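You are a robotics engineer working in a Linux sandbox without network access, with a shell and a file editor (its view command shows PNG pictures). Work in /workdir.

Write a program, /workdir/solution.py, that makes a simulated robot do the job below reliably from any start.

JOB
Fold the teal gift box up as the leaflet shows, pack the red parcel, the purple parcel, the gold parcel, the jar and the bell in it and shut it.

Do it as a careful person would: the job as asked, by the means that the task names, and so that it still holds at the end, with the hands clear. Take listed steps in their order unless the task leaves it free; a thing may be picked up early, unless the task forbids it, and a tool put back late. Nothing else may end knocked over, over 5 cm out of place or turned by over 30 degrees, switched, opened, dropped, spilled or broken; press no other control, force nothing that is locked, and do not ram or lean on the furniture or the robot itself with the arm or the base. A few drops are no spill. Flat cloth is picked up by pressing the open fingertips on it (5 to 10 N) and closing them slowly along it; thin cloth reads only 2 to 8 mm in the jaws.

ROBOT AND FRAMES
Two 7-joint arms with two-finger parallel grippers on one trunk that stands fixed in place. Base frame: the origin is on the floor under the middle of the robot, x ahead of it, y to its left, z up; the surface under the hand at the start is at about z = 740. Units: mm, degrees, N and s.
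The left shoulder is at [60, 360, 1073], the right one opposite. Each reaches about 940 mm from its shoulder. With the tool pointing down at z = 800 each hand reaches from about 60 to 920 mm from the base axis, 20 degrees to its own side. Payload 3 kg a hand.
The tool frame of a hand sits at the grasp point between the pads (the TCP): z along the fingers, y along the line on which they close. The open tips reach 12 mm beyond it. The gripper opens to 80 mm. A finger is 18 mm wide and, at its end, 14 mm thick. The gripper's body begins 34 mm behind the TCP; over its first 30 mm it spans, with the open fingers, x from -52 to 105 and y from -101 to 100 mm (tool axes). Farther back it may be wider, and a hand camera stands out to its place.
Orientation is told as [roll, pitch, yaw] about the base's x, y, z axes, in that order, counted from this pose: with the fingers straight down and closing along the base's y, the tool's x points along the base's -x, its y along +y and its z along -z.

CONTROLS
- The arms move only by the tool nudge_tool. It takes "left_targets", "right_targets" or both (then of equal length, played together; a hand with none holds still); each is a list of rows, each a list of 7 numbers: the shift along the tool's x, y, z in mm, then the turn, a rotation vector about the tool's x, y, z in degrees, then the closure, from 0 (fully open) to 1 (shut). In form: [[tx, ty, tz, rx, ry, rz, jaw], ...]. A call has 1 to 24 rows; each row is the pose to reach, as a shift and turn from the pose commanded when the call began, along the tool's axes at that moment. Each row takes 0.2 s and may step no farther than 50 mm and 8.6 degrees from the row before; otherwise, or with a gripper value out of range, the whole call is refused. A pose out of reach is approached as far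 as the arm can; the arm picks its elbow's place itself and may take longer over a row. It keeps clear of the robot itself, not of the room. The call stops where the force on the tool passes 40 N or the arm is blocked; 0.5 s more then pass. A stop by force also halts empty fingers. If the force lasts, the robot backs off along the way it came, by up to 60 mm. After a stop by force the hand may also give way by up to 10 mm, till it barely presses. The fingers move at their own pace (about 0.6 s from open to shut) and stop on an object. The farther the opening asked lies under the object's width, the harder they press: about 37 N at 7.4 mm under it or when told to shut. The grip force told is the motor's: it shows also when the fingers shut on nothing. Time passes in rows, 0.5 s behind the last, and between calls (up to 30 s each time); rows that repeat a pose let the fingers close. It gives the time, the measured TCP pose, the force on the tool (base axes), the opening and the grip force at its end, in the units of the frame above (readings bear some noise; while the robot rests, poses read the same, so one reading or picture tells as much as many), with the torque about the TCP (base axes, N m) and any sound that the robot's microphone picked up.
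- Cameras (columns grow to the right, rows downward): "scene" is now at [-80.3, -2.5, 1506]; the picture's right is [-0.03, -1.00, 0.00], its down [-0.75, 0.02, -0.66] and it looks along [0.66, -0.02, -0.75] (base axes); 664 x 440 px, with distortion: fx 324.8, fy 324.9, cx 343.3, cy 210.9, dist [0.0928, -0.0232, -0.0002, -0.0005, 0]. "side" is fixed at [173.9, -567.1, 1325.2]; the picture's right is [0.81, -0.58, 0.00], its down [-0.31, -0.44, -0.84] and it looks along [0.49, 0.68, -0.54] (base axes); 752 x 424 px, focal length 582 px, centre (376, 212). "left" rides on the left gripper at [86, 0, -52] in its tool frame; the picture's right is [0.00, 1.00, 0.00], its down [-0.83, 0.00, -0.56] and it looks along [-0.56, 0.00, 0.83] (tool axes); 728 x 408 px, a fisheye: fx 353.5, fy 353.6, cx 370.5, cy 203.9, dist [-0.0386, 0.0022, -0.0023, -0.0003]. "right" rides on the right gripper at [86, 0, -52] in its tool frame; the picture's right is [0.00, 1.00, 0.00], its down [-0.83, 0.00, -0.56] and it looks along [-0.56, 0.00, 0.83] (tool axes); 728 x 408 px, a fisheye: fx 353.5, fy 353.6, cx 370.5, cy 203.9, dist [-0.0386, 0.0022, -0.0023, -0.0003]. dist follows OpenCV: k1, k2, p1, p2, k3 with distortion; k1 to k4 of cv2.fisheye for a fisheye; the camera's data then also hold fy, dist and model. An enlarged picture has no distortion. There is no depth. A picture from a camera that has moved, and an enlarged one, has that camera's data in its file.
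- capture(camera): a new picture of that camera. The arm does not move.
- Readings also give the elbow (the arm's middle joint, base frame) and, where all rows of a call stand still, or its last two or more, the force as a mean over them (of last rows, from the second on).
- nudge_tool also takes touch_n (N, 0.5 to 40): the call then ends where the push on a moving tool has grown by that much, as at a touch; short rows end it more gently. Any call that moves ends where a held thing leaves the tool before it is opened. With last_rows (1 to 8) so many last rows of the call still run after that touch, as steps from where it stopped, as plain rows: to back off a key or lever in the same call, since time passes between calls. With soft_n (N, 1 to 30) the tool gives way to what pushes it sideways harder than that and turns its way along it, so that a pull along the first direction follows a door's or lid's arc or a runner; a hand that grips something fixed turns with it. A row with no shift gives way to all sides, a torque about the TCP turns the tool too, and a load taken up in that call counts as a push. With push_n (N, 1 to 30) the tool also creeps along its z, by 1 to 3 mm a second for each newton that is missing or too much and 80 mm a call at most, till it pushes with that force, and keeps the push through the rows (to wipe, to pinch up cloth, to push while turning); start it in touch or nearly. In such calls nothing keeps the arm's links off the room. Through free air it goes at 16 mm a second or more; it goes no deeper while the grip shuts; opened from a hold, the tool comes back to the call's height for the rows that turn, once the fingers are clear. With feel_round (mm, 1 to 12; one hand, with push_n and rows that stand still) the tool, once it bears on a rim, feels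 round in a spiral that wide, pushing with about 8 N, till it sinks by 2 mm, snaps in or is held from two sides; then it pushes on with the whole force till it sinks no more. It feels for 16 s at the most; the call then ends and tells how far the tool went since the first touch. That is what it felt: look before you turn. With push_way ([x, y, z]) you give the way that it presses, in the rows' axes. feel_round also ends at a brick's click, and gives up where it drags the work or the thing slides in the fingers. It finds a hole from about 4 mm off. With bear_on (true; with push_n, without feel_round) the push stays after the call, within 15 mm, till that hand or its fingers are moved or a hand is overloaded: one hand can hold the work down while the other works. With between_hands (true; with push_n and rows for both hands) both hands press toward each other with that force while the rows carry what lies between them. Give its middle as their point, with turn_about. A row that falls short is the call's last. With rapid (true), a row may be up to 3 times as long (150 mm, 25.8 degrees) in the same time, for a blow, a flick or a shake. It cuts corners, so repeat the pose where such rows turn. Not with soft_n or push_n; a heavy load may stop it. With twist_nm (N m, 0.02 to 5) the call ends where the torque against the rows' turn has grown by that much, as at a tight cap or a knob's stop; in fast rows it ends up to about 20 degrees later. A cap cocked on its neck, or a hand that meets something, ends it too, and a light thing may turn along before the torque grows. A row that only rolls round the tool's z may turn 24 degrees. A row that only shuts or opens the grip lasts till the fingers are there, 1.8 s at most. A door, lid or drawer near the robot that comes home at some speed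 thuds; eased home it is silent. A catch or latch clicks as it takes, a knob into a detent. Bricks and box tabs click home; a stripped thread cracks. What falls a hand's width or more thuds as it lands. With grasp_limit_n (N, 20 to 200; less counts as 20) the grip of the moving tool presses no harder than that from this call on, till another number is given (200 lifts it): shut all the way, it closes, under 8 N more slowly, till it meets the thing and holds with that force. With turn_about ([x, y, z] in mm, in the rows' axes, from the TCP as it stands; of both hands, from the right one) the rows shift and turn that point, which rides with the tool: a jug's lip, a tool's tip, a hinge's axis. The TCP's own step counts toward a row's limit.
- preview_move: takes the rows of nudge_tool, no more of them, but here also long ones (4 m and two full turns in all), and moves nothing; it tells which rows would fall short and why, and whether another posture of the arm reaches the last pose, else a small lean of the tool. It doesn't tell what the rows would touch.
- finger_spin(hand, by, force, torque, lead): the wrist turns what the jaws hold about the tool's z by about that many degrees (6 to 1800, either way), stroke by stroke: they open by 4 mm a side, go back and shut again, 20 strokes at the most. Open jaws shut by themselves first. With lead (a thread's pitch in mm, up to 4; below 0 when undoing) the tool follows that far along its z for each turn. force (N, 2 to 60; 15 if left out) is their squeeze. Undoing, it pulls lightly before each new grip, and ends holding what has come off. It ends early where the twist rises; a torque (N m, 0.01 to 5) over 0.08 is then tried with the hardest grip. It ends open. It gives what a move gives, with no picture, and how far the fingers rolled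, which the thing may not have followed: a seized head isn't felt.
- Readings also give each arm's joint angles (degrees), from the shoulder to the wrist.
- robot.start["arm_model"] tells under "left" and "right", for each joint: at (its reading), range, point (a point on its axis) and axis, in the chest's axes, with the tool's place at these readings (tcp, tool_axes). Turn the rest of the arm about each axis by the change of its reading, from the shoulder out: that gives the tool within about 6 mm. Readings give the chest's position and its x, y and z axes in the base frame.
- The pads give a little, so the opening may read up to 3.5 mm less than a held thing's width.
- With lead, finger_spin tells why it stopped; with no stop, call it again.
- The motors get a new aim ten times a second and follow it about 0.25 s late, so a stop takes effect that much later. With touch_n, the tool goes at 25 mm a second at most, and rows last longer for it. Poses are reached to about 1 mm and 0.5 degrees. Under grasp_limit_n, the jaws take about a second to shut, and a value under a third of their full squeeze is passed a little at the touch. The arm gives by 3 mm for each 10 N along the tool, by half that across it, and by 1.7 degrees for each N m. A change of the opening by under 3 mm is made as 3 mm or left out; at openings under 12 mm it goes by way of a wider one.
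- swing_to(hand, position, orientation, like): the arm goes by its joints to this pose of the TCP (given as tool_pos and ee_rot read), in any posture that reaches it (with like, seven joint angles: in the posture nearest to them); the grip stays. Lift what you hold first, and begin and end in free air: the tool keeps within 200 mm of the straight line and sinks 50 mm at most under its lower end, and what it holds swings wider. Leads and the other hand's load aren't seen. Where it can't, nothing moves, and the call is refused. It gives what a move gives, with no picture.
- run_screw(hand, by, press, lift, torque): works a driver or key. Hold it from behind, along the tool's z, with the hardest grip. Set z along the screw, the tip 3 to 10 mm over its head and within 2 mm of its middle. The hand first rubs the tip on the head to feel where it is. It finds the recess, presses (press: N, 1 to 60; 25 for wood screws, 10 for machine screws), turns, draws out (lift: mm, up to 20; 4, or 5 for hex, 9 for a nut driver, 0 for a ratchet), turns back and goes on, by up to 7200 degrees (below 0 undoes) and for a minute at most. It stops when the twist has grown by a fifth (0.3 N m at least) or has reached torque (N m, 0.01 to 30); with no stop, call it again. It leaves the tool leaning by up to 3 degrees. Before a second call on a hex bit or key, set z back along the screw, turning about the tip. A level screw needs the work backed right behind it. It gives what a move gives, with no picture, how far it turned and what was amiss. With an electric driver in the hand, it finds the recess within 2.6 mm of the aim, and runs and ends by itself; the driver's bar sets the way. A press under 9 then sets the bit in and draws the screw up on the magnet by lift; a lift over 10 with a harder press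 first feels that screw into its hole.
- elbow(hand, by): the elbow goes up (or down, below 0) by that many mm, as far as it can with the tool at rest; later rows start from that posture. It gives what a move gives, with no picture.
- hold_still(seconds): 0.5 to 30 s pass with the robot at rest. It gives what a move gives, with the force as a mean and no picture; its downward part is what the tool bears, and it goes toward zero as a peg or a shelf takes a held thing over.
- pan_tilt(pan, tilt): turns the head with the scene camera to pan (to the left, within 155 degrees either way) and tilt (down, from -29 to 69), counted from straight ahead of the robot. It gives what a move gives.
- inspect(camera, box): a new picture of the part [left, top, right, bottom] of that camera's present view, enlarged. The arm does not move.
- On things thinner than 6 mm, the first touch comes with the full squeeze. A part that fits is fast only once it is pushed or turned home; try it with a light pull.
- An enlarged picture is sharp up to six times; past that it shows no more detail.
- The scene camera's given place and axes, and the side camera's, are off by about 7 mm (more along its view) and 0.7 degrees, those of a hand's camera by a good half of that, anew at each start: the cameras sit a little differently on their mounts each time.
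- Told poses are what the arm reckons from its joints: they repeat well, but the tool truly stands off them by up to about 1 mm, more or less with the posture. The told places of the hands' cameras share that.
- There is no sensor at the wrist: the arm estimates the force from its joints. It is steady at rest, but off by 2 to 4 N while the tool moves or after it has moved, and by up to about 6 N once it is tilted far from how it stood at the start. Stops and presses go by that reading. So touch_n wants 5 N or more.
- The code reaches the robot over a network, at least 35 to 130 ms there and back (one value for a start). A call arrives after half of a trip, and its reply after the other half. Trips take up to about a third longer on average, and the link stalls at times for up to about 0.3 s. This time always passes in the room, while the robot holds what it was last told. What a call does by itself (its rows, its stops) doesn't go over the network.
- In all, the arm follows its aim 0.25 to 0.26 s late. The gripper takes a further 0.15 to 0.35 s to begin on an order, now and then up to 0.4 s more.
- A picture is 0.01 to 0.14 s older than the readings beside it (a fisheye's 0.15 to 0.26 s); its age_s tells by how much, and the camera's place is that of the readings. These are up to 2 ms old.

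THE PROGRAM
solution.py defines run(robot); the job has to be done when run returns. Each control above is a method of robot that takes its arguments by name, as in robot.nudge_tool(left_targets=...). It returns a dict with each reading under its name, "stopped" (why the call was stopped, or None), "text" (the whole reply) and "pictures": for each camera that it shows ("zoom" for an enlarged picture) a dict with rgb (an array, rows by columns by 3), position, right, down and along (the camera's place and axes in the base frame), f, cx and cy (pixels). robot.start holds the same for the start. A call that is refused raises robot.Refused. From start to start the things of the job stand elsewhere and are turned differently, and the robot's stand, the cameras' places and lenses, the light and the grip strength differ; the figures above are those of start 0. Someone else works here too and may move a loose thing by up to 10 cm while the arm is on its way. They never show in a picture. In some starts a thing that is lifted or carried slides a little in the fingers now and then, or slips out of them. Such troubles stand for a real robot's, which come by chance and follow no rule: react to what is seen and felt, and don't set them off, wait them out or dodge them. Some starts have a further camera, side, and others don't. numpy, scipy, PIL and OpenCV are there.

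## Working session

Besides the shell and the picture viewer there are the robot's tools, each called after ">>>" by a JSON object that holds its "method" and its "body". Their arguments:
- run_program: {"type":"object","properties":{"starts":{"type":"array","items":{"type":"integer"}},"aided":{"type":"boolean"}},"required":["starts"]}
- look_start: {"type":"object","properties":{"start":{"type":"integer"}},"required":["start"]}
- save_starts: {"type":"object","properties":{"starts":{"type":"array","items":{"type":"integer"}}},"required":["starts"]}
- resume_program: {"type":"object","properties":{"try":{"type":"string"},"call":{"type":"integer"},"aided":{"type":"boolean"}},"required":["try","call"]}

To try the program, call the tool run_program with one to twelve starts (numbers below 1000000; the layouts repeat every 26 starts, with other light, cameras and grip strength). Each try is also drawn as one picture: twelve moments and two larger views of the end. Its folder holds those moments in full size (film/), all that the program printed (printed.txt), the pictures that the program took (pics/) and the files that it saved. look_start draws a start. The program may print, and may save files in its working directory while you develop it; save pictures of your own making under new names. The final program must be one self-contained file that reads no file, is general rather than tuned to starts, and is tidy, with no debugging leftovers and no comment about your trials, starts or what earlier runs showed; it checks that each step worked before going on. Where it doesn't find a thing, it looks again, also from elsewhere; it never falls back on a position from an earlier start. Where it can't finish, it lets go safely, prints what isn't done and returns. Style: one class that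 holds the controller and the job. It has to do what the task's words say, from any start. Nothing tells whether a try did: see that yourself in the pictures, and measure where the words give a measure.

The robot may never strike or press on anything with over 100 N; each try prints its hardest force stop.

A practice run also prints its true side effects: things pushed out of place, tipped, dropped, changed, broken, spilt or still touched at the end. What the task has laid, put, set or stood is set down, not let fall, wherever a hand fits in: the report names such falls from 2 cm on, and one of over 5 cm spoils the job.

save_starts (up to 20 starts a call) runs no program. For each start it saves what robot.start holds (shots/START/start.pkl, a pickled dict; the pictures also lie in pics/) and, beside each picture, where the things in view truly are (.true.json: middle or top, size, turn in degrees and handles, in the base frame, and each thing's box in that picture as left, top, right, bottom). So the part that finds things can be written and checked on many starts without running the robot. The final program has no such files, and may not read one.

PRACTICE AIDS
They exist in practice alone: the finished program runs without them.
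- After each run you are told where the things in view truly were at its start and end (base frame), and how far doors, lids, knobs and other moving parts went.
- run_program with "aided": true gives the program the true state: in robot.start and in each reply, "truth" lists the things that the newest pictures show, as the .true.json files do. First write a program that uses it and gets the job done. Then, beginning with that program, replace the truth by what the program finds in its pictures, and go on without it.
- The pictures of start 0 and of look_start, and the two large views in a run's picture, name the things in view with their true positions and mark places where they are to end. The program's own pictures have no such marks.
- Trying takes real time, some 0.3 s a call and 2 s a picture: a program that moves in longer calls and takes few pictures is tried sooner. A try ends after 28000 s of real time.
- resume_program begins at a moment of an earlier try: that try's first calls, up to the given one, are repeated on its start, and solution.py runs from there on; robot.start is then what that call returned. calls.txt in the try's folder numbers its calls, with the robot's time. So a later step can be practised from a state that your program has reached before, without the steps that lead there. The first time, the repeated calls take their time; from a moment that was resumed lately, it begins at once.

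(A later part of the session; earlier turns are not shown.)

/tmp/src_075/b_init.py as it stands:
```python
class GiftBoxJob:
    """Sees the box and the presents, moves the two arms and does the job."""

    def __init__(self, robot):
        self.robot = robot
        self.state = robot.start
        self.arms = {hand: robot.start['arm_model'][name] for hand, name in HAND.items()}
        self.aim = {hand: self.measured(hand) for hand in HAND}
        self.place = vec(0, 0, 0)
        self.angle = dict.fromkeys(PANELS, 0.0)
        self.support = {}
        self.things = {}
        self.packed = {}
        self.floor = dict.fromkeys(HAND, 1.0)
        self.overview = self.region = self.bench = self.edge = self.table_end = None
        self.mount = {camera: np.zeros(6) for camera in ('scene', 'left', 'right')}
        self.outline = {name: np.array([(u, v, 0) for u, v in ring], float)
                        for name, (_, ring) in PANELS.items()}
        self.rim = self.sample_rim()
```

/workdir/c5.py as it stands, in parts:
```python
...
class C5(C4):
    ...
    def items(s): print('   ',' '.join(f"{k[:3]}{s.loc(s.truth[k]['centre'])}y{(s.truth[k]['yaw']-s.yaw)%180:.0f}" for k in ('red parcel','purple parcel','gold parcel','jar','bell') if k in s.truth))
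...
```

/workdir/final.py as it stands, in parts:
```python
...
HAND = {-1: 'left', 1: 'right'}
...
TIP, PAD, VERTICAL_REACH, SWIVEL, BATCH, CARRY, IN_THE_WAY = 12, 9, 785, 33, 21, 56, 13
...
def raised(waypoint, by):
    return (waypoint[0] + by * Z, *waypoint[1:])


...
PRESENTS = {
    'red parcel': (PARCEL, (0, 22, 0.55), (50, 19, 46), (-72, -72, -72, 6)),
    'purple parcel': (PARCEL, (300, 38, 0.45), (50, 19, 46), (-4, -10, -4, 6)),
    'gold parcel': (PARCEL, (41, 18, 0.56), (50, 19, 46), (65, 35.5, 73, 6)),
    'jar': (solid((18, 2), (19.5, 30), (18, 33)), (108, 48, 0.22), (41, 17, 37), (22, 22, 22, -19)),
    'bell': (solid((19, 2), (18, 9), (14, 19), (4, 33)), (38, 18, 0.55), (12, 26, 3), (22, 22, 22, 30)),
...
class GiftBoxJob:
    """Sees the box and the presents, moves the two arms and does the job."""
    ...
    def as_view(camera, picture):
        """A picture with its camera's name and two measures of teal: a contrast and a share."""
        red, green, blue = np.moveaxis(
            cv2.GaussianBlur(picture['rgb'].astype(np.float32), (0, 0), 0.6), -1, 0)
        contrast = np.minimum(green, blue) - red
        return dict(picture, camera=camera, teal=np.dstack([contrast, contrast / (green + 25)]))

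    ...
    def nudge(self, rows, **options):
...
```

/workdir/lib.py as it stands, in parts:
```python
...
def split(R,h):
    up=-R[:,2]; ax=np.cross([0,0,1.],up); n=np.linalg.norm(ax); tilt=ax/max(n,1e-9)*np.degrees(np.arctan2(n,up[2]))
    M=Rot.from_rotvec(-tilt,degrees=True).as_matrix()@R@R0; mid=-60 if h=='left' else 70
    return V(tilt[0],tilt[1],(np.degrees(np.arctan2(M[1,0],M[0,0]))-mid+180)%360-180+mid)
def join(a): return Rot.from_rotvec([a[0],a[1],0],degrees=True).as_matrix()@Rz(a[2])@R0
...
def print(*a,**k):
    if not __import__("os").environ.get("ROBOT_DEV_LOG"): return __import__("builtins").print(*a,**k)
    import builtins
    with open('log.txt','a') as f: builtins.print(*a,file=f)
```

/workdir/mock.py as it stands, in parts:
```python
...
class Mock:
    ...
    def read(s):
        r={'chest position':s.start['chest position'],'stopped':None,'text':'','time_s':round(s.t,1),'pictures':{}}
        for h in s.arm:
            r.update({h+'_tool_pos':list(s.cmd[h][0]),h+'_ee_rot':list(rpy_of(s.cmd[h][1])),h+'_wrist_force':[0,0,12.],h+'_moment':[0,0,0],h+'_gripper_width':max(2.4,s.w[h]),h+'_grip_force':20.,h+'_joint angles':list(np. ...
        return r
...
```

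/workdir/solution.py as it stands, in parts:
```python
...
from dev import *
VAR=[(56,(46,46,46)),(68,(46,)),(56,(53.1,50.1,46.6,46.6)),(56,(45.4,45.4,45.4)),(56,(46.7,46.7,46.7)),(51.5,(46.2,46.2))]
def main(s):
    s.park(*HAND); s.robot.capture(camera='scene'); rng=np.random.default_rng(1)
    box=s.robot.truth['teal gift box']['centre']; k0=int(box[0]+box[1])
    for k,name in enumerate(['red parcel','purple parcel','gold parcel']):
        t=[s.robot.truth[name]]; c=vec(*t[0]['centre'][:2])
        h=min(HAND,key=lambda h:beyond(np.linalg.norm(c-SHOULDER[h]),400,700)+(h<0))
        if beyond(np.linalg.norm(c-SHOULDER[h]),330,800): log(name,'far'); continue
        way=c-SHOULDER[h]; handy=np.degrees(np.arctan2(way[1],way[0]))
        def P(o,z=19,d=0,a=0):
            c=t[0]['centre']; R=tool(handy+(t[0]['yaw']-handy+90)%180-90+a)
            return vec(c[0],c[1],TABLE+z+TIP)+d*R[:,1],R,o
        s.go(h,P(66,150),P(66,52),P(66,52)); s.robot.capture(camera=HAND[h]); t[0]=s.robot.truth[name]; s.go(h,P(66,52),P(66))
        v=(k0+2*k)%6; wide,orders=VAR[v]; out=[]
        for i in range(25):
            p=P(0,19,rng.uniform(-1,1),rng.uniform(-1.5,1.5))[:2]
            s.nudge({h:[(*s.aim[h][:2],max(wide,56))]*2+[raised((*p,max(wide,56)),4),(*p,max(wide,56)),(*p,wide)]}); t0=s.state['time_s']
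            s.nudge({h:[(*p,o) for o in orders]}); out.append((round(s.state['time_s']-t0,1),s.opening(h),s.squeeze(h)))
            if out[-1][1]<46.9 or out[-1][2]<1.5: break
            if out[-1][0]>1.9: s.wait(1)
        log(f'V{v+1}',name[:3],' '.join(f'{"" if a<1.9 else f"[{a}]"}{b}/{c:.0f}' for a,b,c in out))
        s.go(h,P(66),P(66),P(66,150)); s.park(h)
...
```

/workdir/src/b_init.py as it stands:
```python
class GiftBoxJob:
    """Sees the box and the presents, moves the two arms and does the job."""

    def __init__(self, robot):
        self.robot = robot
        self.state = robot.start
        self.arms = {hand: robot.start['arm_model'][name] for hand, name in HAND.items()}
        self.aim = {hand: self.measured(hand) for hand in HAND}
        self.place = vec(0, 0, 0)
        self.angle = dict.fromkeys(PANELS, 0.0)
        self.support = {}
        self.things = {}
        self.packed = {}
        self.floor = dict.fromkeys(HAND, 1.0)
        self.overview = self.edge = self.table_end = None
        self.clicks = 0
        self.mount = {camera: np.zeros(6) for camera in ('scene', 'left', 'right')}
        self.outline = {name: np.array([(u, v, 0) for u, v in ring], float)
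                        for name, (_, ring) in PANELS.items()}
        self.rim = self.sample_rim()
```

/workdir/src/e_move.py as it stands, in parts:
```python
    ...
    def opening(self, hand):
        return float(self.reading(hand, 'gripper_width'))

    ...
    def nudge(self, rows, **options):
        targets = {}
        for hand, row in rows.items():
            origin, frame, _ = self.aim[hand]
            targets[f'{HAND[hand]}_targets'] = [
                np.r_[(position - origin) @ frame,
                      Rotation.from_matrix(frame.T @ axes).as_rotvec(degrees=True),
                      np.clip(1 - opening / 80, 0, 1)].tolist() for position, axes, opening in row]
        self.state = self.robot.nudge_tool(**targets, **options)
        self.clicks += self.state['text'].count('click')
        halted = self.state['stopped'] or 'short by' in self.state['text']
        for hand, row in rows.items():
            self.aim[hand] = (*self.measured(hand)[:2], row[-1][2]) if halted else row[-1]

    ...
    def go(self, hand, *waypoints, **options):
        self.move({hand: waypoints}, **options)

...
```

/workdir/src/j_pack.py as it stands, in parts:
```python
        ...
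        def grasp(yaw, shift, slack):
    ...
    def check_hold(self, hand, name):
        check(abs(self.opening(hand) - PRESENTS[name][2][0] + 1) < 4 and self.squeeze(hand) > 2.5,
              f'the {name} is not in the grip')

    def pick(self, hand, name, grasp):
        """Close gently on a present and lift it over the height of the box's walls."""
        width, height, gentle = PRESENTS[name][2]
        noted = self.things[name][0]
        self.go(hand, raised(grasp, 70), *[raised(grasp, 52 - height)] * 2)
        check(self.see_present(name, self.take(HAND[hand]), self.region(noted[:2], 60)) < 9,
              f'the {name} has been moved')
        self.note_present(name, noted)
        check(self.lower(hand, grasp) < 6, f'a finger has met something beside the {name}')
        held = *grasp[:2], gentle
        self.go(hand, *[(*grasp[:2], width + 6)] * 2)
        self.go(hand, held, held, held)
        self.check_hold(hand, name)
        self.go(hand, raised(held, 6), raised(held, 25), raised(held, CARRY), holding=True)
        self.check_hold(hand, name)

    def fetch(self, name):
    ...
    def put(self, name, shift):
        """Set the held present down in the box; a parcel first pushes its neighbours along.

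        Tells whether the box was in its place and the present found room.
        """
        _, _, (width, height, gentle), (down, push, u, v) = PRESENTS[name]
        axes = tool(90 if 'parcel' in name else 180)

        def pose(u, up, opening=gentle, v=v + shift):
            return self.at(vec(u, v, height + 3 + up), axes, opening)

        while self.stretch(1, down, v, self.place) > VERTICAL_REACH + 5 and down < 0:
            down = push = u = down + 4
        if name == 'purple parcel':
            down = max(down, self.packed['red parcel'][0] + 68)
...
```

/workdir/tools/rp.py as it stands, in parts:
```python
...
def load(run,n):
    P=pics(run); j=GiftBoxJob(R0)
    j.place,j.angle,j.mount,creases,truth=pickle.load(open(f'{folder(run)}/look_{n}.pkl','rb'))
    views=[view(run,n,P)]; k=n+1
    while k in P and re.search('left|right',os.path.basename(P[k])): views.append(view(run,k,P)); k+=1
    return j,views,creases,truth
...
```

```bash
cd /workdir && for r in 077_start21 077_start72; do echo == $r; grep -n -E 'pick|see .*parcel right' runs/$r/full.txt | head -$([ $r = 077_start21 ] && echo 8 || echo 44) | tail -$([ $r = 077_start21 ] && echo 8 || echo 16) | cut -c1-150; done; grep -E '!!|STOP' runs/077_start72/log.txt | cut -c1-150
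```

```text
== 077_start21
308:  #314 see red parcel right off3 (549 -85 163) err (1 1) -0
309:#315 t510 pick:1325 R(276 4 64) F(2 0 -0) w71.6 g0 q(8 30 20 124 -20 30 60) RS92 RB89 RF90 RW52 WT81 IW98 FW89
310:  #316 see red parcel right off1 (548 -84 162) err (-0 2) -1
312:#318 t514 pick:1331 R(276 4 31) F(0 1 1) w55.6 g0 q(10 34 17 122 -22 26 62) RS92 RB89 RF90 RW52 IW98 WT81 FW89
313:#319 t515 pick:1332 R(276 4 31) F(1 1 1) w41.4 g19 q(11 34 17 122 -22 26 62) RS92 RB89 RF90 RW52 IW98 WT81 FW89
314:  #319 pick:1332 STOP stopped in row 3 (right hand): the held thing left the tool; the commanded pose is now the measured one
315:#320 t516 pick:1332 R(276 4 31) F(1 1 1) w46.3 g0 q(10 34 17 122 -22 26 62) RS92 RB89 RF90 RW52 IW98 WT81 FW89
329:  #329 see red parcel right off6 (549 -84 163) err (1 1) 0
== 077_start72
399:  #380 see gold parcel right off1 (885 -185 151) err (0 0) -0
401:#382 t640 pick:1331 R(319 233 31) F(-0 -1 1) w56.1 g0 q(14 72 -4 54 6 35 38) RW52 RB90 RS92 LID0
402:#383 t642 pick:1332 R(319 233 31) F(0 0 3) w48.6 g10 q(14 72 -4 54 6 35 38) RW52 RB90 RS92
403:#384 t644 pick:1334 R(319 233 87) F(-2 -2 -1) w47.1 g5 q(15 64 -4 60 6 36 38) RW52 RB90 RS92 FL59
409:  #390 see gold parcel right off4 (752 -131 153) err (2 -0) -0
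410:#391 t655 pick:1325 R(265 104 64) F(-1 1 2) w71.9 g0 q(23 52 -6 80 6 49 43) RW52 RB90 RS92 RF90 BW39 LID0 FL59
411:  #392 see gold parcel right off0 (751 -131 152) err (1 -0) -1
413:#394 t659 pick:1331 R(265 104 31) F(-1 -0 3) w55.9 g0 q(22 56 -5 78 6 46 43) RW52 RB90 RS92 RF90 BW39 LID0 FL59
414:#395 t661 pick:1332 R(265 104 32) F(-0 -0 3) w44.4 g18 q(22 55 -5 79 6 46 43) RW52 RB90 RS92 RF90 BW39 LID0 FL59
415:  #395 pick:1332 STOP stopped in row 3 (right hand): the held thing left the tool; the commanded pose is now the measured one
416:#396 t662 pick:1332 R(265 104 32) F(-0 -1 4) w44.2 g18 q(22 55 -5 79 6 46 43) RW52 RB90 RS92 RF90 BW39 LID0 FL59
429:  #404 see gold parcel right off8 (752 -131 152) err (2 -0) -1
430:#405 t676 pick:1325 R(266 104 65) F(1 1 -0) w71.9 g0 q(10 52 11 80 -11 49 52) RW52 RB90 RS92 RF90 BW39 LID0 FL59
431:  #406 see gold parcel right off1 (752 -131 152) err (2 0) -1
433:#408 t681 pick:1331 R(266 104 31) F(1 2 2) w56.1 g0 q(10 56 10 78 -12 47 52) RW52 RB90 RS92 RF90 BW39 LID0 FL59
434:#409 t687 pick:1332 R(266 104 31) F(1 2 2) w46.2 g1 q(10 56 10 78 -12 47 52) RW52 RB90 RS92 RF90 BW39 LID0 FL59
  #225 lock_front:1081 STOP stopped in row 5 (right hand): the held thing left the tool; the commanded pose is now the measured one
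  #226 lock_front:1081 STOP stopped in row 1 (right hand): the held thing left the tool; the commanded pose is now the measured one
  #395 pick:1332 STOP stopped in row 3 (right hand): the held thing left the tool; the commanded pose is now the measured one
!! pack_presents: the gold parcel is not in the grip
!! pack_presents: the gold parcel is not in the grip
!! pack_presents: the gold parcel is not in the grip
!! pack_presents: the gold parcel is not in the grip
!! pack_presents: the gold parcel is not in the grip
!! pack_presents: the gold parcel is not in the grip
!! pack_presents: the gold parcel has been moved
  #480 pick:1334 STOP stopped in row 3 (right hand): the held thing left the tool; the commanded pose is now the measured one
!! pack_presents: stopped in row 3 (right hand): the held thing left the tool; the commanded pose is now the measured one
  #493 pick:1334 STOP stopped in row 3 (right hand): the held thing left the tool; the commanded pose is now the measured one
!! pack_presents: stopped in row 3 (right hand): the held thing left the tool; the commanded pose is now the measured one
  #506 pick:1334 STOP stopped in row 3 (right hand): the held thing left the tool; the commanded pose is now the measured one
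!! pack_presents: stopped in row 3 (right hand): the held thing left the tool; the commanded pose is now the measured one
  #519 pick:1334 STOP stopped in row 3 (right hand): the held thing left the tool; the commanded pose is now the measured one
!! pack_presents: stopped in row 3 (right hand): the held thing left the tool; the commanded pose is now the measured one
  #532 pick:1334 STOP stopped in row 3 (right hand): the held thing left the tool; the commanded pose is now the measured one
!! pack_presents: stopped in row 3 (right hand): the held thing left the tool; the commanded pose is now the measured one
!! Not done: pack the presents; shut the box
```

```bash
cd /workdir && python - <<'E'
s=open('solution.py').read()
s=s.replace("VAR=[(56,(46,46,46)),(68,(46,)),(56,(53.1,50.1,46.6,46.6)),(56,(45.4,45.4,45.4)),(56,(46.7,46.7,46.7)),(51.5,(46.2,46.2))]","VAR=[(56,(46.7,46.7,46.7)),(56,(53.1,50.1,46.7,46.7)),(54,(46.9,46.9,46.9))]")
s=s.replace("v=(k0+2*k)%6","v=k").replace("range(25)","range(40)")
s=s.replace("s.nudge({h:[(*s.aim[h][:2],max(wide,56))]*2+","s.nudge({h:[raised(s.aim[h],z) for z in (3,6,3,0)]+[(*s.aim[h][:2],max(wide,56))]*2+")
s=s.replace("if out[-1][1]<46.9 or out[-1][2]<1.5: break","if out[-1][1]<46.9 or out[-1][2]<1.5: break")
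open('solution.py','w').write(s)
E
```

```text
(no output)
```

>>> {"method": "run_program", "body": {"starts": [21,9,1], "aided": true}}

```text
start 21: the program ran to its end; ended at 188 s after 86 calls; force stops 0; side effects: wish parcel red broken; wish parcel purple broken; wish parcel gold broken; picture: runs/090_start21/film.png
truly, at the start (base frame, mm): teal gift box middle [656.0, 169.0, 741.0], turned -29.0 degrees; red parcel middle [548.0, -86.0, 757.0], turned 163.0 degrees; teal gift box inside top [657.0, 171.0, 743.0], turned -29.0 degrees; purple parcel middle [646.0, -215.0, 757.0], turned -10.0 degrees; gold parcel middle [792.0, -71.0, 757.0], turned -147.0 degrees; jar middle [526.0, -219.0, 756.0], turned -113.0 degrees; bell middle [684.0, -89.0, 757.0], turned 24.0 degrees; teal gift box left side middle [530.0, 238.0, 741.0], turned to 0.0 degrees (shut 90.0, open 0.0); teal gift box left back ear middle [576.0, 323.0, 741.0], turned to 0.0 degrees (shut 90.0, open 0.0); teal gift box left front ear middle [482.0, 151.0, 741.0], turned to -0.0 degrees (shut 90.0, open 0.0); teal gift box back wall middle [703.0, 254.0, 741.0], turned to -0.0 degrees (shut 90.0, open 0.0); teal gift box front wall middle [610.0, 84.0, 741.0], turned to -0.0 degrees (shut 90.0, open 0.0); teal gift box left lid wing middle [630.0, 401.0, 741.0], turned to 0.0 degrees (shut 90.0, open 0.0); teal gift box wall top middle [597.0, 62.0, 741.0], turned to -0.0 degrees (shut 90.0, open 0.0); teal gift box inner wall middle [585.0, 39.0, 741.0], turned to 0.0 degrees (shut 90.0, open 0.0); teal gift box lid middle [747.0, 334.0, 741.0], turned to 0.0 degrees (shut 90.0, open 0.0)
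truly, at the end (base frame, mm): teal gift box middle [656.0, 169.0, 741.0], turned -29.0 degrees; red parcel middle [548.0, -86.0, 757.0], turned 162.0 degrees; teal gift box inside top [657.0, 171.0, 743.0], turned -29.0 degrees; purple parcel middle [645.0, -215.0, 757.0], turned -10.0 degrees; gold parcel middle [790.0, -71.0, 757.0], turned -146.0 degrees; jar middle [526.0, -219.0, 756.0], turned -113.0 degrees; bell middle [684.0, -89.0, 757.0], turned 24.0 degrees; rattle middle [523.0, 665.0, 780.0], turned -90.0 degrees; red wheel with axle middle [568.0, -470.0, 768.0], turned -69.0 degrees; red wheel with axle middle [648.0, -470.0, 768.0], turned -69.0 degrees; yellow seat middle [553.0, -345.0, 751.0], turned 3.0 degrees; teal gift box left lid wing middle [630.0, 401.0, 741.0], turned to 0.0 degrees (shut 90.0, open 0.0); silver parcel middle [523.0, 780.0, 757.0], turned -88.0 degrees; red saddle middle [648.0, -345.0, 760.0], turned -5.0 degrees; teal gift box left back ear middle [576.0, 323.0, 741.0], turned to 0.0 degrees (shut 90.0, open 0.0); wooden elephant middle [764.0, -452.0, 791.0], turned -86.0 degrees
truly, parts that move: teal gift box left side turns from 90 (shut) to 0 (open) degrees: 0 at the start, 0 to 0 on the way, 0 at the end; teal gift box left back ear turns from 90 (shut) to 0 (open) degrees: 0 at the start, 0 to 0 on the way, 0 at the end; teal gift box left front ear turns from 90 (shut) to 0 (open) degrees: -0 at the start, -0 to -0 on the way, -0 at the end; teal gift box back wall turns from 90 (shut) to 0 (open) degrees: -0 at the start, -0 to -0 on the way, -0 at the end; teal gift box front wall turns from 90 (shut) to 0 (open) degrees: -0 at the start, -0 to -0 on the way, -0 at the end; teal gift box left lid wing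 turns from 90 (shut) to 0 (open) degrees: 0 at the start, 0 to 0 on the way, 0 at the end; teal gift box wall top turns from 90 (shut) to 0 (open) degrees: -0 at the start, -0 to -0 on the way, -0 at the end; teal gift box inner wall turns from 90 (shut) to 0 (open) degrees: 0 at the start, 0 to 0 on the way, 0 at the end

start 9: the program ran to its end; ended at 502 s after 231 calls; force stops 0; side effects: none; picture: runs/090_start9/film.png
truly, at the start (base frame, mm): teal gift box middle [598.0, 191.0, 741.0], turned 27.0 degrees; red parcel middle [555.0, -41.0, 757.0], turned 4.0 degrees; teal gift box inside top [597.0, 192.0, 743.0], turned 27.0 degrees; purple parcel middle [666.0, -168.0, 757.0], turned 40.0 degrees; gold parcel middle [444.0, -98.0, 757.0], turned -95.0 degrees; jar middle [757.0, -212.0, 756.0], turned 0.0 degrees; bell middle [558.0, -177.0, 757.0], turned -159.0 degrees; teal gift box back wall middle [554.0, 277.0, 741.0], turned to -0.0 degrees (shut 90.0, open 0.0); teal gift box lid middle [512.0, 358.0, 741.0], turned to -0.0 degrees (shut 90.0, open 0.0); teal gift box left back ear middle [426.0, 210.0, 741.0], turned to 0.0 degrees (shut 90.0, open 0.0); red saddle middle [598.0, -345.0, 760.0], turned -5.0 degrees; teal gift box left lid wing middle [392.0, 299.0, 741.0], turned to 0.0 degrees (shut 90.0, open 0.0); teal gift box left side middle [470.0, 125.0, 741.0], turned to 0.0 degrees (shut 90.0, open 0.0); yellow seat middle [503.0, -345.0, 751.0], turned 3.0 degrees; teal gift box right back ear middle [682.0, 342.0, 741.0], turned to 0.0 degrees (shut 90.0, open 0.0); teal gift box lid flap middle [472.0, 436.0, 741.0], turned to 0.0 degrees (shut 90.0, open 0.0)
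truly, at the end (base frame, mm): teal gift box middle [598.0, 191.0, 741.0], turned 27.0 degrees; red parcel middle [552.0, -41.0, 757.0], turned 5.0 degrees; teal gift box inside top [597.0, 192.0, 743.0], turned 27.0 degrees; purple parcel middle [667.0, -168.0, 757.0], turned 41.0 degrees; gold parcel middle [445.0, -98.0, 757.0], turned -94.0 degrees; jar middle [757.0, -212.0, 756.0], turned 0.0 degrees; bell middle [558.0, -177.0, 757.0], turned -159.0 degrees; rattle middle [473.0, 665.0, 780.0], turned -90.0 degrees; red wheel with axle middle [518.0, -470.0, 768.0], turned -69.0 degrees; red wheel with axle middle [598.0, -470.0, 768.0], turned -69.0 degrees; teal gift box lid flap middle [472.0, 436.0, 741.0], turned to 0.0 degrees (shut 90.0, open 0.0); wooden elephant middle [714.0, -452.0, 791.0], turned -86.0 degrees; yellow seat middle [503.0, -345.0, 751.0], turned 3.0 degrees; teal gift box lid middle [512.0, 358.0, 741.0], turned to -0.0 degrees (shut 90.0, open 0.0); teal gift box right lid wing middle [630.0, 422.0, 741.0], turned to 0.0 degrees (shut 90.0, open 0.0); red saddle middle [598.0, -345.0, 760.0], turned -5.0 degrees
truly, parts that move: teal gift box back wall turns from 90 (shut) to 0 (open) degrees: -0 at the start, -0 to -0 on the way, -0 at the end; teal gift box lid turns from 90 (shut) to 0 (open) degrees: -0 at the start, -0 to -0 on the way, -0 at the end; teal gift box left back ear turns from 90 (shut) to 0 (open) degrees: 0 at the start, 0 to 0 on the way, 0 at the end; teal gift box left lid wing turns from 90 (shut) to 0 (open) degrees: 0 at the start, 0 to 0 on the way, 0 at the end; teal gift box left side turns from 90 (shut) to 0 (open) degrees: 0 at the start, 0 to 0 on the way, 0 at the end; teal gift box right back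 ear turns from 90 (shut) to 0 (open) degrees: 0 at the start, 0 to 0 on the way, 0 at the end; teal gift box lid flap turns from 90 (shut) to 0 (open) degrees: 0 at the start, 0 to 0 on the way, 0 at the end; teal gift box right lid wing turns from 90 (shut) to 0 (open) degrees: 0 at the start, 0 to 0 on the way, 0 at the end

start 1: the program ran to its end; ended at 292 s after 126 calls; force stops 0; side effects: wish parcel red broken; picture: runs/090_start1/film.png
truly, at the start (base frame, mm): teal gift box middle [667.0, 306.0, 741.0], turned 4.0 degrees; red parcel middle [556.0, 25.0, 757.0], turned 176.0 degrees; teal gift box inside top [666.0, 308.0, 743.0], turned 4.0 degrees; purple parcel middle [682.0, 33.0, 757.0], turned -87.0 degrees; gold parcel middle [867.0, -4.0, 757.0], turned 28.0 degrees; jar middle [763.0, -117.0, 756.0], turned 19.0 degrees; bell middle [545.0, -74.0, 757.0], turned -55.0 degrees; teal gift box left back ear middle [516.0, 392.0, 741.0], turned to 0.0 degrees (shut 90.0, open 0.0); red saddle middle [648.0, -245.0, 760.0], turned -5.0 degrees; yellow seat middle [553.0, -245.0, 751.0], turned 3.0 degrees; teal gift box left side middle [523.0, 296.0, 741.0], turned to 0.0 degrees (shut 90.0, open 0.0); teal gift box left lid wing middle [520.0, 488.0, 741.0], turned to 0.0 degrees (shut 90.0, open 0.0); teal gift box back wall middle [660.0, 403.0, 741.0], turned to -0.0 degrees (shut 90.0, open 0.0); red wheel with axle middle [568.0, -370.0, 768.0], turned -69.0 degrees; red wheel with axle middle [648.0, -370.0, 768.0], turned -69.0 degrees; teal gift box lid middle [654.0, 494.0, 741.0], turned to 0.0 degrees (shut 90.0, open 0.0)
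truly, at the end (base frame, mm): teal gift box middle [667.0, 306.0, 741.0], turned 4.0 degrees; red parcel middle [559.0, 25.0, 757.0], turned 177.0 degrees; teal gift box inside top [666.0, 308.0, 743.0], turned 4.0 degrees; purple parcel middle [681.0, 33.0, 757.0], turned -88.0 degrees; gold parcel middle [867.0, -4.0, 757.0], turned 28.0 degrees; jar middle [763.0, -117.0, 756.0], turned 19.0 degrees; bell middle [545.0, -74.0, 757.0], turned -55.0 degrees; teal gift box left lid wing middle [520.0, 488.0, 741.0], turned to 0.0 degrees (shut 90.0, open 0.0); teal gift box left back ear middle [516.0, 392.0, 741.0], turned to 0.0 degrees (shut 90.0, open 0.0); rattle middle [523.0, 765.0, 780.0], turned -90.0 degrees; teal gift box lid flap middle [648.0, 581.0, 741.0], turned to 0.0 degrees (shut 90.0, open 0.0); red wheel with axle middle [568.0, -370.0, 768.0], turned -69.0 degrees; teal gift box lid middle [654.0, 494.0, 741.0], turned to 0.0 degrees (shut 90.0, open 0.0); teal gift box back wall middle [660.0, 403.0, 741.0], turned to -0.0 degrees (shut 90.0, open 0.0); red wheel with axle middle [648.0, -370.0, 768.0], turned -69.0 degrees; teal gift box left side middle [523.0, 296.0, 741.0], turned to 0.0 degrees (shut 90.0, open 0.0)
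truly, parts that move: teal gift box left back ear turns from 90 (shut) to 0 (open) degrees: 0 at the start, 0 to 0 on the way, 0 at the end; teal gift box left side turns from 90 (shut) to 0 (open) degrees: 0 at the start, 0 to 0 on the way, 0 at the end; teal gift box left lid wing turns from 90 (shut) to 0 (open) degrees: 0 at the start, 0 to 0 on the way, 0 at the end; teal gift box back wall turns from 90 (shut) to 0 (open) degrees: -0 at the start, -0 to -0 on the way, -0 at the end; teal gift box lid turns from 90 (shut) to 0 (open) degrees: 0 at the start, 0 to 0 on the way, 0 at the end; teal gift box lid flap turns from 90 (shut) to 0 (open) degrees: 0 at the start, 0 to 0 on the way, 0 at the end; teal gift box left front ear turns from 90 (shut) to 0 (open) degrees: -0 at the start, -0 to -0 on the way, -0 at the end; teal gift box inner wall turns from 90 (shut) to 0 (open) degrees: 0 at the start, 0 to 0 on the way, 0 at the end
```

```bash
cd /workdir; for d in runs/090_start*; do grep -E '^V|Err|far' $d/log.txt | sed "s/^\(V. ...\)/\1 ${d#*start}:/"; done | sort
```

```text
V1 red 1: 48.2/10 [2.3]48.2/9 [1.9]48.2/10 47.9/12 48.2/10 [2.3]47.5/8 [2.2]46.4/0
V1 red 21: 47.9/8 47.8/10 [2.2]48.1/9 47.8/10 [2.0]46.3/0
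V1 red 9: [2.1]48.1/10 48.1/11 48.3/8 48.3/10 48.1/12 [2.3]48.3/8 48.3/8 48.3/10 [2.1]48.1/11 48.1/11 48.1/11 [1.9]48.3/9 48.3/10 [2.2]48.1/11 48.1/12 [2.3]48.1/11 48.3/8 48.3/10 48.1/11 [2.5]48.3/8 48.1/11 [2.1]48.3/9 48.3/10 48.1/11 48.1/11 [1.9]48.3/8 [2.1]48.1/11 [2.2]48.1/11 48.1/12 [1.9]48.3/8 48.3/10 48.1/11 [2.3]48.1/10 48.1/12 48.1/11 [2.1]48.3/8 48.3/10 48.1/10 48.1/11 48.1/11
V2 pur 1: [2.0]48.2/10 48.2/10 48.2/10 48.2/10 [7.1]48.2/10 48.2/9 [2.1]48.2/10 48.2/9 [2.1]48.2/10 [7.1]48.2/10 [7.1]48.2/10 48.2/10 [2.0]48.2/10 48.2/8 48.2/8 47.9/10 47.9/11 [2.5]47.9/10 47.9/10 [1.9]47.9/10 [2.7]48.2/10 [2.1]48.2/10 47.9/10 [2.1]47.9/10 [1.9]47.9/10 [2.1]47.9/9 [2.0]47.9/11 [2.1]47.9/9 [2.3]47.9/9 47.9/10 [2.1]48.2/10 [2.0]48.2/11 47.9/10 [1.9]47.9/10 47.9/10 [1.9]47.9/10 47.9/10 [1.9]47.9/10 47.9/10 47.9/10
V2 pur 21: [2.3]47.9/9 47.9/9 [2.3]47.9/9 47.9/9 47.9/9 47.9/9 [2.1]48.1/9 47.8/9 [2.1]47.9/10 47.8/9 [2.1]47.8/8 [2.1]47.9/9 47.5/8 [2.4]46.4/0
V2 pur 9: 48.3/8 48.3/10 48.1/11 [2.2]48.3/9 48.3/10 48.1/11 [2.0]48.3/9 [2.0]48.3/8 [6.5]47.9/10 47.9/11 [2.0]48.1/9 47.9/11 [2.0]48.3/8 47.9/11 48.1/9 [2.0]48.1/8 [2.2]48.1/9 [1.9]47.9/8 47.9/8 47.8/8 47.9/8 47.9/7 47.8/9 47.8/8 47.8/8 47.9/8 47.9/8 47.9/8 47.8/8 47.9/8 47.8/9 47.9/8 [2.1]47.8/8 47.9/8 [1.9]47.9/9 47.9/8 [2.0]47.8/8 47.9/8 [2.1]47.8/8 47.9/8
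V3 gol 21: [2.1]48.1/8 48.1/9 48.0/9 48.0/10 48.0/9 [2.1]47.8/8 47.8/8 47.6/8 47.8/8 46.4/0
V3 gol 9: [2.1]48.3/8 [2.1]48.3/8 [2.1]47.9/9 47.9/8 47.9/8 [2.2]47.9/7 47.9/8 [2.1]47.8/8 47.8/7 [2.2]47.9/7 47.8/8 [2.0]46.6/0
gold parcel far
```

```bash
cd /workdir && python - <<'E'
import re
s=open('src/j_pack.py').read()
s=s.replace("""        held = *grasp[:2], gentle
        self.go(hand, *[(*grasp[:2], width + 6)] * 2)
        self.go(hand, held, held, held)
        self.check_hold(hand, name)
        self.go(hand, raised(held, 6), raised(held, 25), raised(held, CARRY), holding=True)
        self.check_hold(hand, name)
""","""        held = *grasp[:2], min(gentle + (self.strength - 30) / 20, self.narrowest[name] - 1.8)
        self.go(hand, *[(*grasp[:2], width + 6)] * 2)
        self.go(hand, held, held, held)
        self.check_hold(hand, name)
        self.go(hand, raised(held, 6), raised(held, 25), raised(held, CARRY), holding=True)
        self.check_hold(hand, name)
""")
s=s.replace("""              f'the {name} is not in the grip')

    def pick""","""              f'the {name} is not in the grip')
        self.narrowest[name] = min(self.narrowest[name], self.opening(hand))

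    def pick""")
s=s.replace('''"""Close gently on a present and lift it over the height of the box's walls."""''','''"""Close gently on a present and lift it over the height of the box's walls.

        The parcels are frail, so the opening asked allows for the gripper's strength.
        """''')
s=s.replace("""        _, _, (width, height, gentle), (down, push, u, v) = PRESENTS[name]
""","""        _, _, (width, height, _), (down, push, u, v) = PRESENTS[name]
        gentle = self.aim[1][2]
""")
open('src/j_pack.py','w').write(s)
s=open('src/b_init.py').read()
s=s.replace("""        self.floor =""","""        self.narrowest = dict.fromkeys(PRESENTS, np.inf)
        self.strength = 20
        self.floor =""")
open('src/b_init.py','w').write(s)
s=open('src/e_move.py').read()
s=s.replace("""        halted =""","""        self.strength = max(self.strength, *map(self.squeeze, HAND))
        halted =""")
open('src/e_move.py','w').write(s)
E
python tools/build.py; python - <<'E'
import pickle,glob,numpy as np
for d in sorted(glob.glob('/workdir/runs/07[67]_start*')):
    f=open(d+'/trace.pkl','rb'); g={'left':[],'right':[]}
    while True:
        try: n,tag,name,k,r=pickle.load(f)
        except Exception: break
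        if tag.startswith('pick'): break
        if name=='nudge_tool':
            for h in g: g[h].append(r[h+'_grip_force'])
    print(d[-11:],{h:np.sort(v)[-1:-30:-9].round().tolist() for h,v in g.items()})
E
cat runs/077_start35/log.txt | head; cat /tmp/d.py
```

```text
076_start10 {'left': [22.0, 21.0, 21.0, 13.0], 'right': [22.0, 21.0, 21.0, 20.0]}
/076_start2 {'left': [30.0, 29.0, 29.0, 22.0], 'right': [30.0, 29.0, 29.0, 23.0]}
076_start27 {'left': [32.0, 19.0, 0.0, 0.0], 'right': [31.0, 24.0, 24.0, 22.0]}
076_start29 {'left': [26.0, 25.0, 24.0, 18.0], 'right': [26.0, 25.0, 25.0, 20.0]}
076_start33 {'left': [21.0, 20.0, 20.0, 16.0], 'right': [21.0, 20.0, 20.0, 20.0]}
076_start34 {'left': [33.0, 32.0, 32.0, 16.0], 'right': [32.0, 32.0, 32.0, 25.0]}
076_start38 {'left': [42.0, 41.0, 41.0, 32.0], 'right': [42.0, 41.0, 41.0, 32.0]}
076_start46 {'left': [26.0, 1.0, 0.0, 0.0], 'right': [27.0, 16.0, 7.0, 0.0]}
/076_start5 {'left': [30.0, 29.0, 29.0, 22.0], 'right': [29.0, 29.0, 29.0, 25.0]}
/076_start9 {'left': [37.0, 36.0, 36.0, 28.0], 'right': [37.0, 36.0, 36.0, 28.0]}
/077_start1 {'left': [43.0, 0.0, 0.0], 'right': [0.0, 0.0, 0.0]}
077_start13 {'left': [0.0, 0.0, 0.0], 'right': [43.0, 0.0, 0.0]}
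077_start17 {'left': [35.0, 34.0, 34.0, 26.0], 'right': [34.0, 34.0, 34.0, 26.0]}
077_start19 {'left': [27.0, 0.0, 0.0], 'right': [0.0, 0.0, 0.0]}
077_start21 {'left': [40.0, 39.0, 38.0, 30.0], 'right': [40.0, 39.0, 39.0, 34.0]}
077_start28 {'left': [38.0, 38.0, 38.0, 27.0], 'right': [38.0, 38.0, 38.0, 28.0]}
077_start35 {'left': [0.0, 0.0, 0.0], 'right': [0.0, 0.0, 0.0]}
077_start36 {'left': [30.0, 29.0, 28.0, 22.0], 'right': [30.0, 29.0, 29.0, 23.0]}
077_start64 {'left': [36.0, 35.0, 35.0, 27.0], 'right': [36.0, 35.0, 35.0, 27.0]}
077_start72 {'left': [22.0, 0.0, 0.0], 'right': [0.0, 0.0, 0.0]}
#0 t0 prepare 
!! prepare: the views of the box disagree
#12 t19 prepare 
!! prepare: the views of the box disagree
#23 t40 prepare 
!! prepare: the views of the box disagree
#34 t60 prepare 
!! prepare: the views of the box disagree
#45 t79 park -1 1
!! Not done: find the blank; raise the left side; raise the right side; fold the right side and its ears; fold the left side and its ears; fold and lock the front wall; fold the back wall, flap and wings; pack the presents; shut the box
import sys; sys.path.insert(0,'/workdir/tools')
from rp import *
import time
def one(run):
    P=pics(run); ns=sorted(P); j=GiftBoxJob(R0); out=[]
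    f=open(folder(run)+'/trace.pkl','rb'); r=pickle.load(f)[4]
    while not [t for t in r['truth'] if t['name']=='teal gift box']: r=pickle.load(f)[4]
    t=[t for t in r['truth'] if t['name']=='teal gift box'][0]
    kinds=[os.path.basename(P[n]).split('_')[1][:-4] for n in ns]
    k=kinds.index('right',3) if kinds[2]!='right' and kinds[3]!='right' else kinds.index('right',4)
    vs=[view(run,ns[i],P) for i in (0,1,k-2,k-1,k)]; j.overview=vs[0]; j.take=lambda *a:vs[0]; t0=time.process_time(); j.find_blank(); p=j.place
    vs=vs[1:]; j.fit(vs, [], (24, 18, 12, 8, 6, 4, 3, 3), mounts=True)
    sh=[(abs(j.offsets(v,*j.edges(v,j.frames(j.place,j.angle))[1:],3))<1.5).mean() for v in vs]
    T=vec(*t['centre'][:2],t['yaw'])
    return f"{run} {[v['camera'][0] for v in vs]} first {p-T} final {j.place-T} {np.round(sh,2).tolist()} {time.process_time()-t0:.1f}s "+' '.join(str(m) for m in j.mount.values())
from multiprocessing import Pool
with Pool(2) as p:
    for o in p.map(one,sys.argv[1:]): print(re.sub(' +',' ',o).replace("'",''))
```

View /workdir/runs/077_start35/pics/012_right.png

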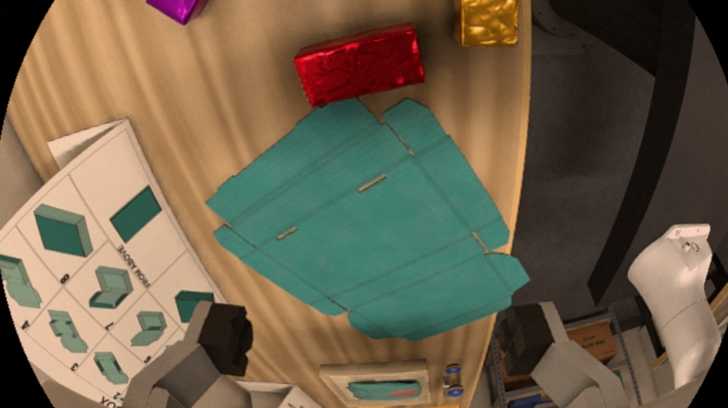

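```bash
cd /workdir && cat > /tmp/teal.py <<'E'
import sys,glob,os; sys.path.insert(0,'/workdir')
from final import *
from PIL import Image
def meas(f):
    rgb=np.array(Image.open(f).convert('RGB')); v=GiftBoxJob.as_view('x',{'rgb':rgb}); t=v['teal']
    m=(t[...,1]>0.12)&(t[...,0]>12); m=cv2.erode(np.uint8(m),np.ones((7,7),np.uint8))>0
    if m.sum()<500: return None
    c=rgb[m].astype(float); return np.median(t[...,1][m]),np.median(c,0)
seen=set()
for d in sorted(glob.glob('/workdir/runs/0[67]*_start*'))[::-1]:
    st=d.split('start')[1]
    if st in seen: continue
    P=sorted(glob.glob(d+'/pics/*.png'))[:16]; o=[]
    for cam in('zoom','left','right'):
        fs=[p for p in P if p.endswith(cam+'.png') and not os.path.basename(p).startswith('000')]
        r=meas(fs[0]) if fs else None
        o.append(f'{r[0]:.2f} {r[1].astype(int)}' if r else '-')
    if o.count('-')<2: seen.add(st); print(st,' | '.join(o))
E
python /tmp/teal.py; ls shots | tr '\n' ' '
```

```text
72 0.47 [ 68 152 161] | 0.46 [ 90 195 205] | 0.46 [ 63 142 149]
64 0.44 [ 56 125 123] | 0.43 [ 74 156 152] | 0.44 [ 61 132 131]
36 0.45 [ 64 139 140] | 0.46 [ 67 148 151] | 0.47 [ 75 169 175]
35 0.43 [ 73 160 152] | 0.44 [ 62 138 136] | 0.27 [ 67 125 110]
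28 0.48 [ 67 152 154] | 0.44 [ 64 139 139] | 0.44 [ 69 147 147]
21 0.48 [ 52 122 128] | 0.45 [ 65 142 142] | 0.46 [ 69 152 155]
19 0.45 [ 61 134 133] | 0.45 [ 51 116 117] | 0.45 [ 63 136 138]
17 0.47 [ 62 139 139] | 0.45 [ 68 147 147] | 0.47 [ 62 143 146]
13 0.45 [ 72 153 156] | 0.43 [ 89 180 182] | 0.47 [ 73 161 169]
1 0.44 [ 60 130 128] | 0.44 [ 58 126 124] | 0.49 [ 59 141 145]
9 0.43 [ 76 156 155] | 0.47 [ 58 134 139] | 0.45 [ 65 142 145]
5 0.48 [ 70 157 170] | 0.47 [ 74 162 170] | 0.45 [ 67 147 155]
46 0.48 [ 73 163 170] | 0.45 [ 71 155 163] | 0.43 [ 79 163 163]
38 0.45 [ 63 136 140] | 0.46 [ 64 142 146] | 0.42 [ 78 159 156]
34 0.43 [ 49 110 107] | 0.41 [ 58 128 124] | 0.41 [ 62 135 130]
33 0.48 [ 59 137 144] | 0.47 [ 68 155 161] | 0.47 [ 62 144 152]
29 0.47 [ 60 135 139] | 0.48 [ 65 150 156] | 0.45 [ 60 134 136]
27 0.44 [ 59 127 127] | 0.46 [ 67 147 151] | 0.44 [ 73 155 155]
2 0.45 [ 79 164 164] | 0.45 [ 65 143 145] | 0.43 [ 69 144 143]
10 0.45 [ 69 146 146] | 0.44 [ 72 152 153] | 0.46 [ 86 186 194]
4 0.44 [ 68 143 144] | 0.45 [ 62 134 135] | 0.41 [ 61 127 126]
0 0.46 [ 69 149 151] | 0.44 [ 66 140 141] | 0.47 [ 64 146 159]
0 1 10 11 12 13 14 15 16 17 18 19 2 20 21 22 23 24 25 3 4 5 6 7 8 9 
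```

```bash
cd /workdir && ls runs/077_start35/pics | tr '\n' ' '; python - <<'E'
from PIL import Image
import glob,numpy as np
P=sorted(glob.glob('/workdir/runs/077_start35/pics/*.png'))
ims=[Image.open(p).convert('RGB').resize((364,204)) for p in P[:9]]
o=Image.new('RGB',(364*3,204*3))
for i,m in enumerate(ims): o.paste(m,(364*(i%3),204*(i//3)))
o.save('/workdir/view/c35.png')
E
```

```text
000_left.json 000_left.png 000_right.json 000_right.png 000_scene.json 000_scene.png 000_side.json 000_side.png 005_scene.json 005_scene.png 006_zoom.json 006_zoom.png 008_left.json 008_left.png 011_left.json 011_left.png 012_right.json 012_right.png 018_scene.json 018_scene.png 019_zoom.json 019_zoom.png 021_left.json 021_left.png 024_left.json 024_left.png 025_right.json 025_right.png 033_scene.json 033_scene.png 034_zoom.json 034_zoom.png 036_left.json 036_left.png 039_left.json 039_left.png 040_right.json 040_right.png 046_scene.json 046_scene.png 047_zoom.json 047_zoom.png 049_left.json 049_left.png 052_left.json 052_left.png 053_right.json 053_right.png 
```

View /workdir/view/c35.png

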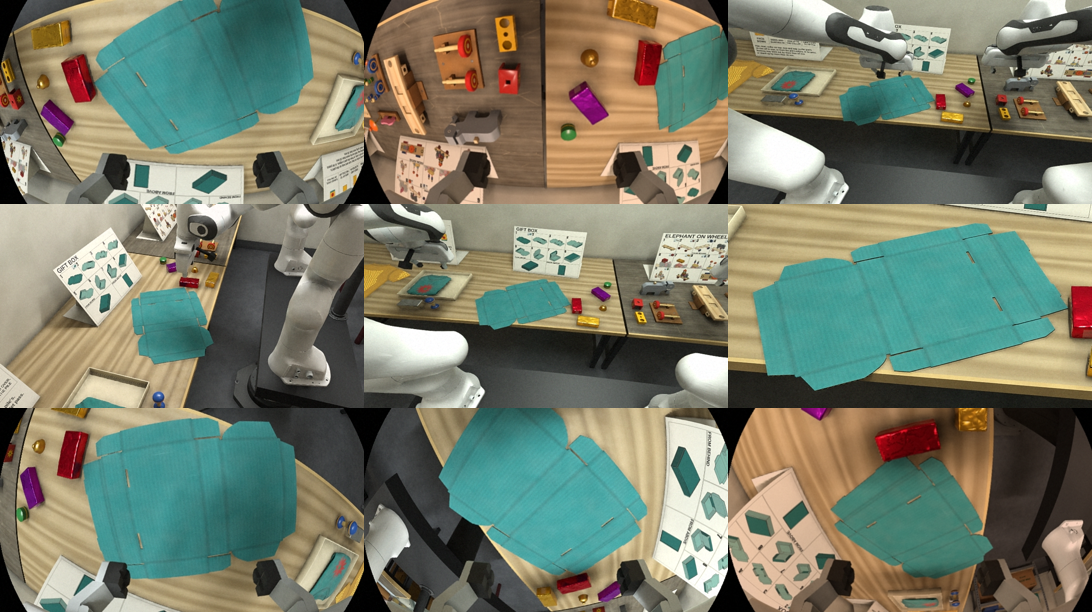

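>>> {"method": "save_starts", "body": {"starts": [1000,1001,1002,1003,1004,1005,1006,1007,1008,1009,1010,1011,1012,1013,1014,1015,1016,1017,1018,1019]}}

```text
shots/1000: start.pkl, pics/000_scene.true.json, pics/000_right.true.json, pics/000_left.true.json, pics/000_side.true.json
shots/1001: start.pkl, pics/000_scene.true.json, pics/000_right.true.json, pics/000_left.true.json, pics/000_side.true.json
shots/1002: start.pkl, pics/000_scene.true.json, pics/000_right.true.json, pics/000_left.true.json, pics/000_side.true.json
shots/1003: start.pkl, pics/000_scene.true.json, pics/000_right.true.json, pics/000_left.true.json, pics/000_side.true.json
shots/1004: start.pkl, pics/000_scene.true.json, pics/000_right.true.json, pics/000_left.true.json, pics/000_side.true.json
shots/1005: start.pkl, pics/000_scene.true.json, pics/000_right.true.json, pics/000_left.true.json, pics/000_side.true.json
shots/1006: start.pkl, pics/000_scene.true.json, pics/000_right.true.json, pics/000_left.true.json, pics/000_side.true.json
shots/1007: start.pkl, pics/000_scene.true.json, pics/000_right.true.json, pics/000_left.true.json, pics/000_side.true.json
shots/1008: start.pkl, pics/000_scene.true.json, pics/000_right.true.json, pics/000_left.true.json, pics/000_side.true.json
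shots/1009: start.pkl, pics/000_scene.true.json, pics/000_right.true.json, pics/000_left.true.json, pics/000_side.true.json
shots/1010: start.pkl, pics/000_scene.true.json, pics/000_right.true.json, pics/000_left.true.json, pics/000_side.true.json
shots/1011: start.pkl, pics/000_scene.true.json, pics/000_right.true.json, pics/000_left.true.json, pics/000_side.true.json
shots/1012: start.pkl, pics/000_scene.true.json, pics/000_right.true.json, pics/000_left.true.json, pics/000_side.true.json
shots/1013: start.pkl, pics/000_scene.true.json, pics/000_right.true.json, pics/000_left.true.json, pics/000_side.true.json
shots/1014: start.pkl, pics/000_scene.true.json, pics/000_right.true.json, pics/000_left.true.json, pics/000_side.true.json
shots/1015: start.pkl, pics/000_scene.true.json, pics/000_right.true.json, pics/000_left.true.json, pics/000_side.true.json
shots/1016: start.pkl, pics/000_scene.true.json, pics/000_right.true.json, pics/000_left.true.json, pics/000_side.true.json
shots/1017: start.pkl, pics/000_scene.true.json, pics/000_right.true.json, pics/000_left.true.json, pics/000_side.true.json
shots/1018: start.pkl, pics/000_scene.true.json, pics/000_right.true.json, pics/000_left.true.json, pics/000_side.true.json
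shots/1019: start.pkl, pics/000_scene.true.json, pics/000_right.true.json, pics/000_left.true.json, pics/000_side.true.json
```

>>> {"method": "save_starts", "body": {"starts": [1020,1021,1022,1023,1024,1025,1026,1027,1028,1029,1030,1031,1032,1033,1034,1035,1036,1037,1038,1039]}}

```text
shots/1020: start.pkl, pics/000_scene.true.json, pics/000_right.true.json, pics/000_left.true.json, pics/000_side.true.json
shots/1021: start.pkl, pics/000_scene.true.json, pics/000_right.true.json, pics/000_left.true.json, pics/000_side.true.json
shots/1022: start.pkl, pics/000_scene.true.json, pics/000_right.true.json, pics/000_left.true.json, pics/000_side.true.json
shots/1023: start.pkl, pics/000_scene.true.json, pics/000_right.true.json, pics/000_left.true.json, pics/000_side.true.json
shots/1024: start.pkl, pics/000_scene.true.json, pics/000_right.true.json, pics/000_left.true.json, pics/000_side.true.json
shots/1025: start.pkl, pics/000_scene.true.json, pics/000_right.true.json, pics/000_left.true.json, pics/000_side.true.json
shots/1026: start.pkl, pics/000_scene.true.json, pics/000_right.true.json, pics/000_left.true.json, pics/000_side.true.json
shots/1027: start.pkl, pics/000_scene.true.json, pics/000_right.true.json, pics/000_left.true.json, pics/000_side.true.json
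shots/1028: start.pkl, pics/000_scene.true.json, pics/000_right.true.json, pics/000_left.true.json, pics/000_side.true.json
shots/1029: start.pkl, pics/000_scene.true.json, pics/000_right.true.json, pics/000_left.true.json, pics/000_side.true.json
shots/1030: start.pkl, pics/000_scene.true.json, pics/000_right.true.json, pics/000_left.true.json, pics/000_side.true.json
shots/1031: start.pkl, pics/000_scene.true.json, pics/000_right.true.json, pics/000_left.true.json, pics/000_side.true.json
shots/1032: start.pkl, pics/000_scene.true.json, pics/000_right.true.json, pics/000_left.true.json, pics/000_side.true.json
shots/1033: start.pkl, pics/000_scene.true.json, pics/000_right.true.json, pics/000_left.true.json, pics/000_side.true.json
shots/1034: start.pkl, pics/000_scene.true.json, pics/000_right.true.json, pics/000_left.true.json, pics/000_side.true.json
shots/1035: start.pkl, pics/000_scene.true.json, pics/000_right.true.json, pics/000_left.true.json, pics/000_side.true.json
shots/1036: start.pkl, pics/000_scene.true.json, pics/000_right.true.json, pics/000_left.true.json, pics/000_side.true.json
shots/1037: start.pkl, pics/000_scene.true.json, pics/000_right.true.json, pics/000_left.true.json, pics/000_side.true.json
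shots/1038: start.pkl, pics/000_scene.true.json, pics/000_right.true.json, pics/000_left.true.json, pics/000_side.true.json
shots/1039: start.pkl, pics/000_scene.true.json, pics/000_right.true.json, pics/000_left.true.json, pics/000_side.true.json
```

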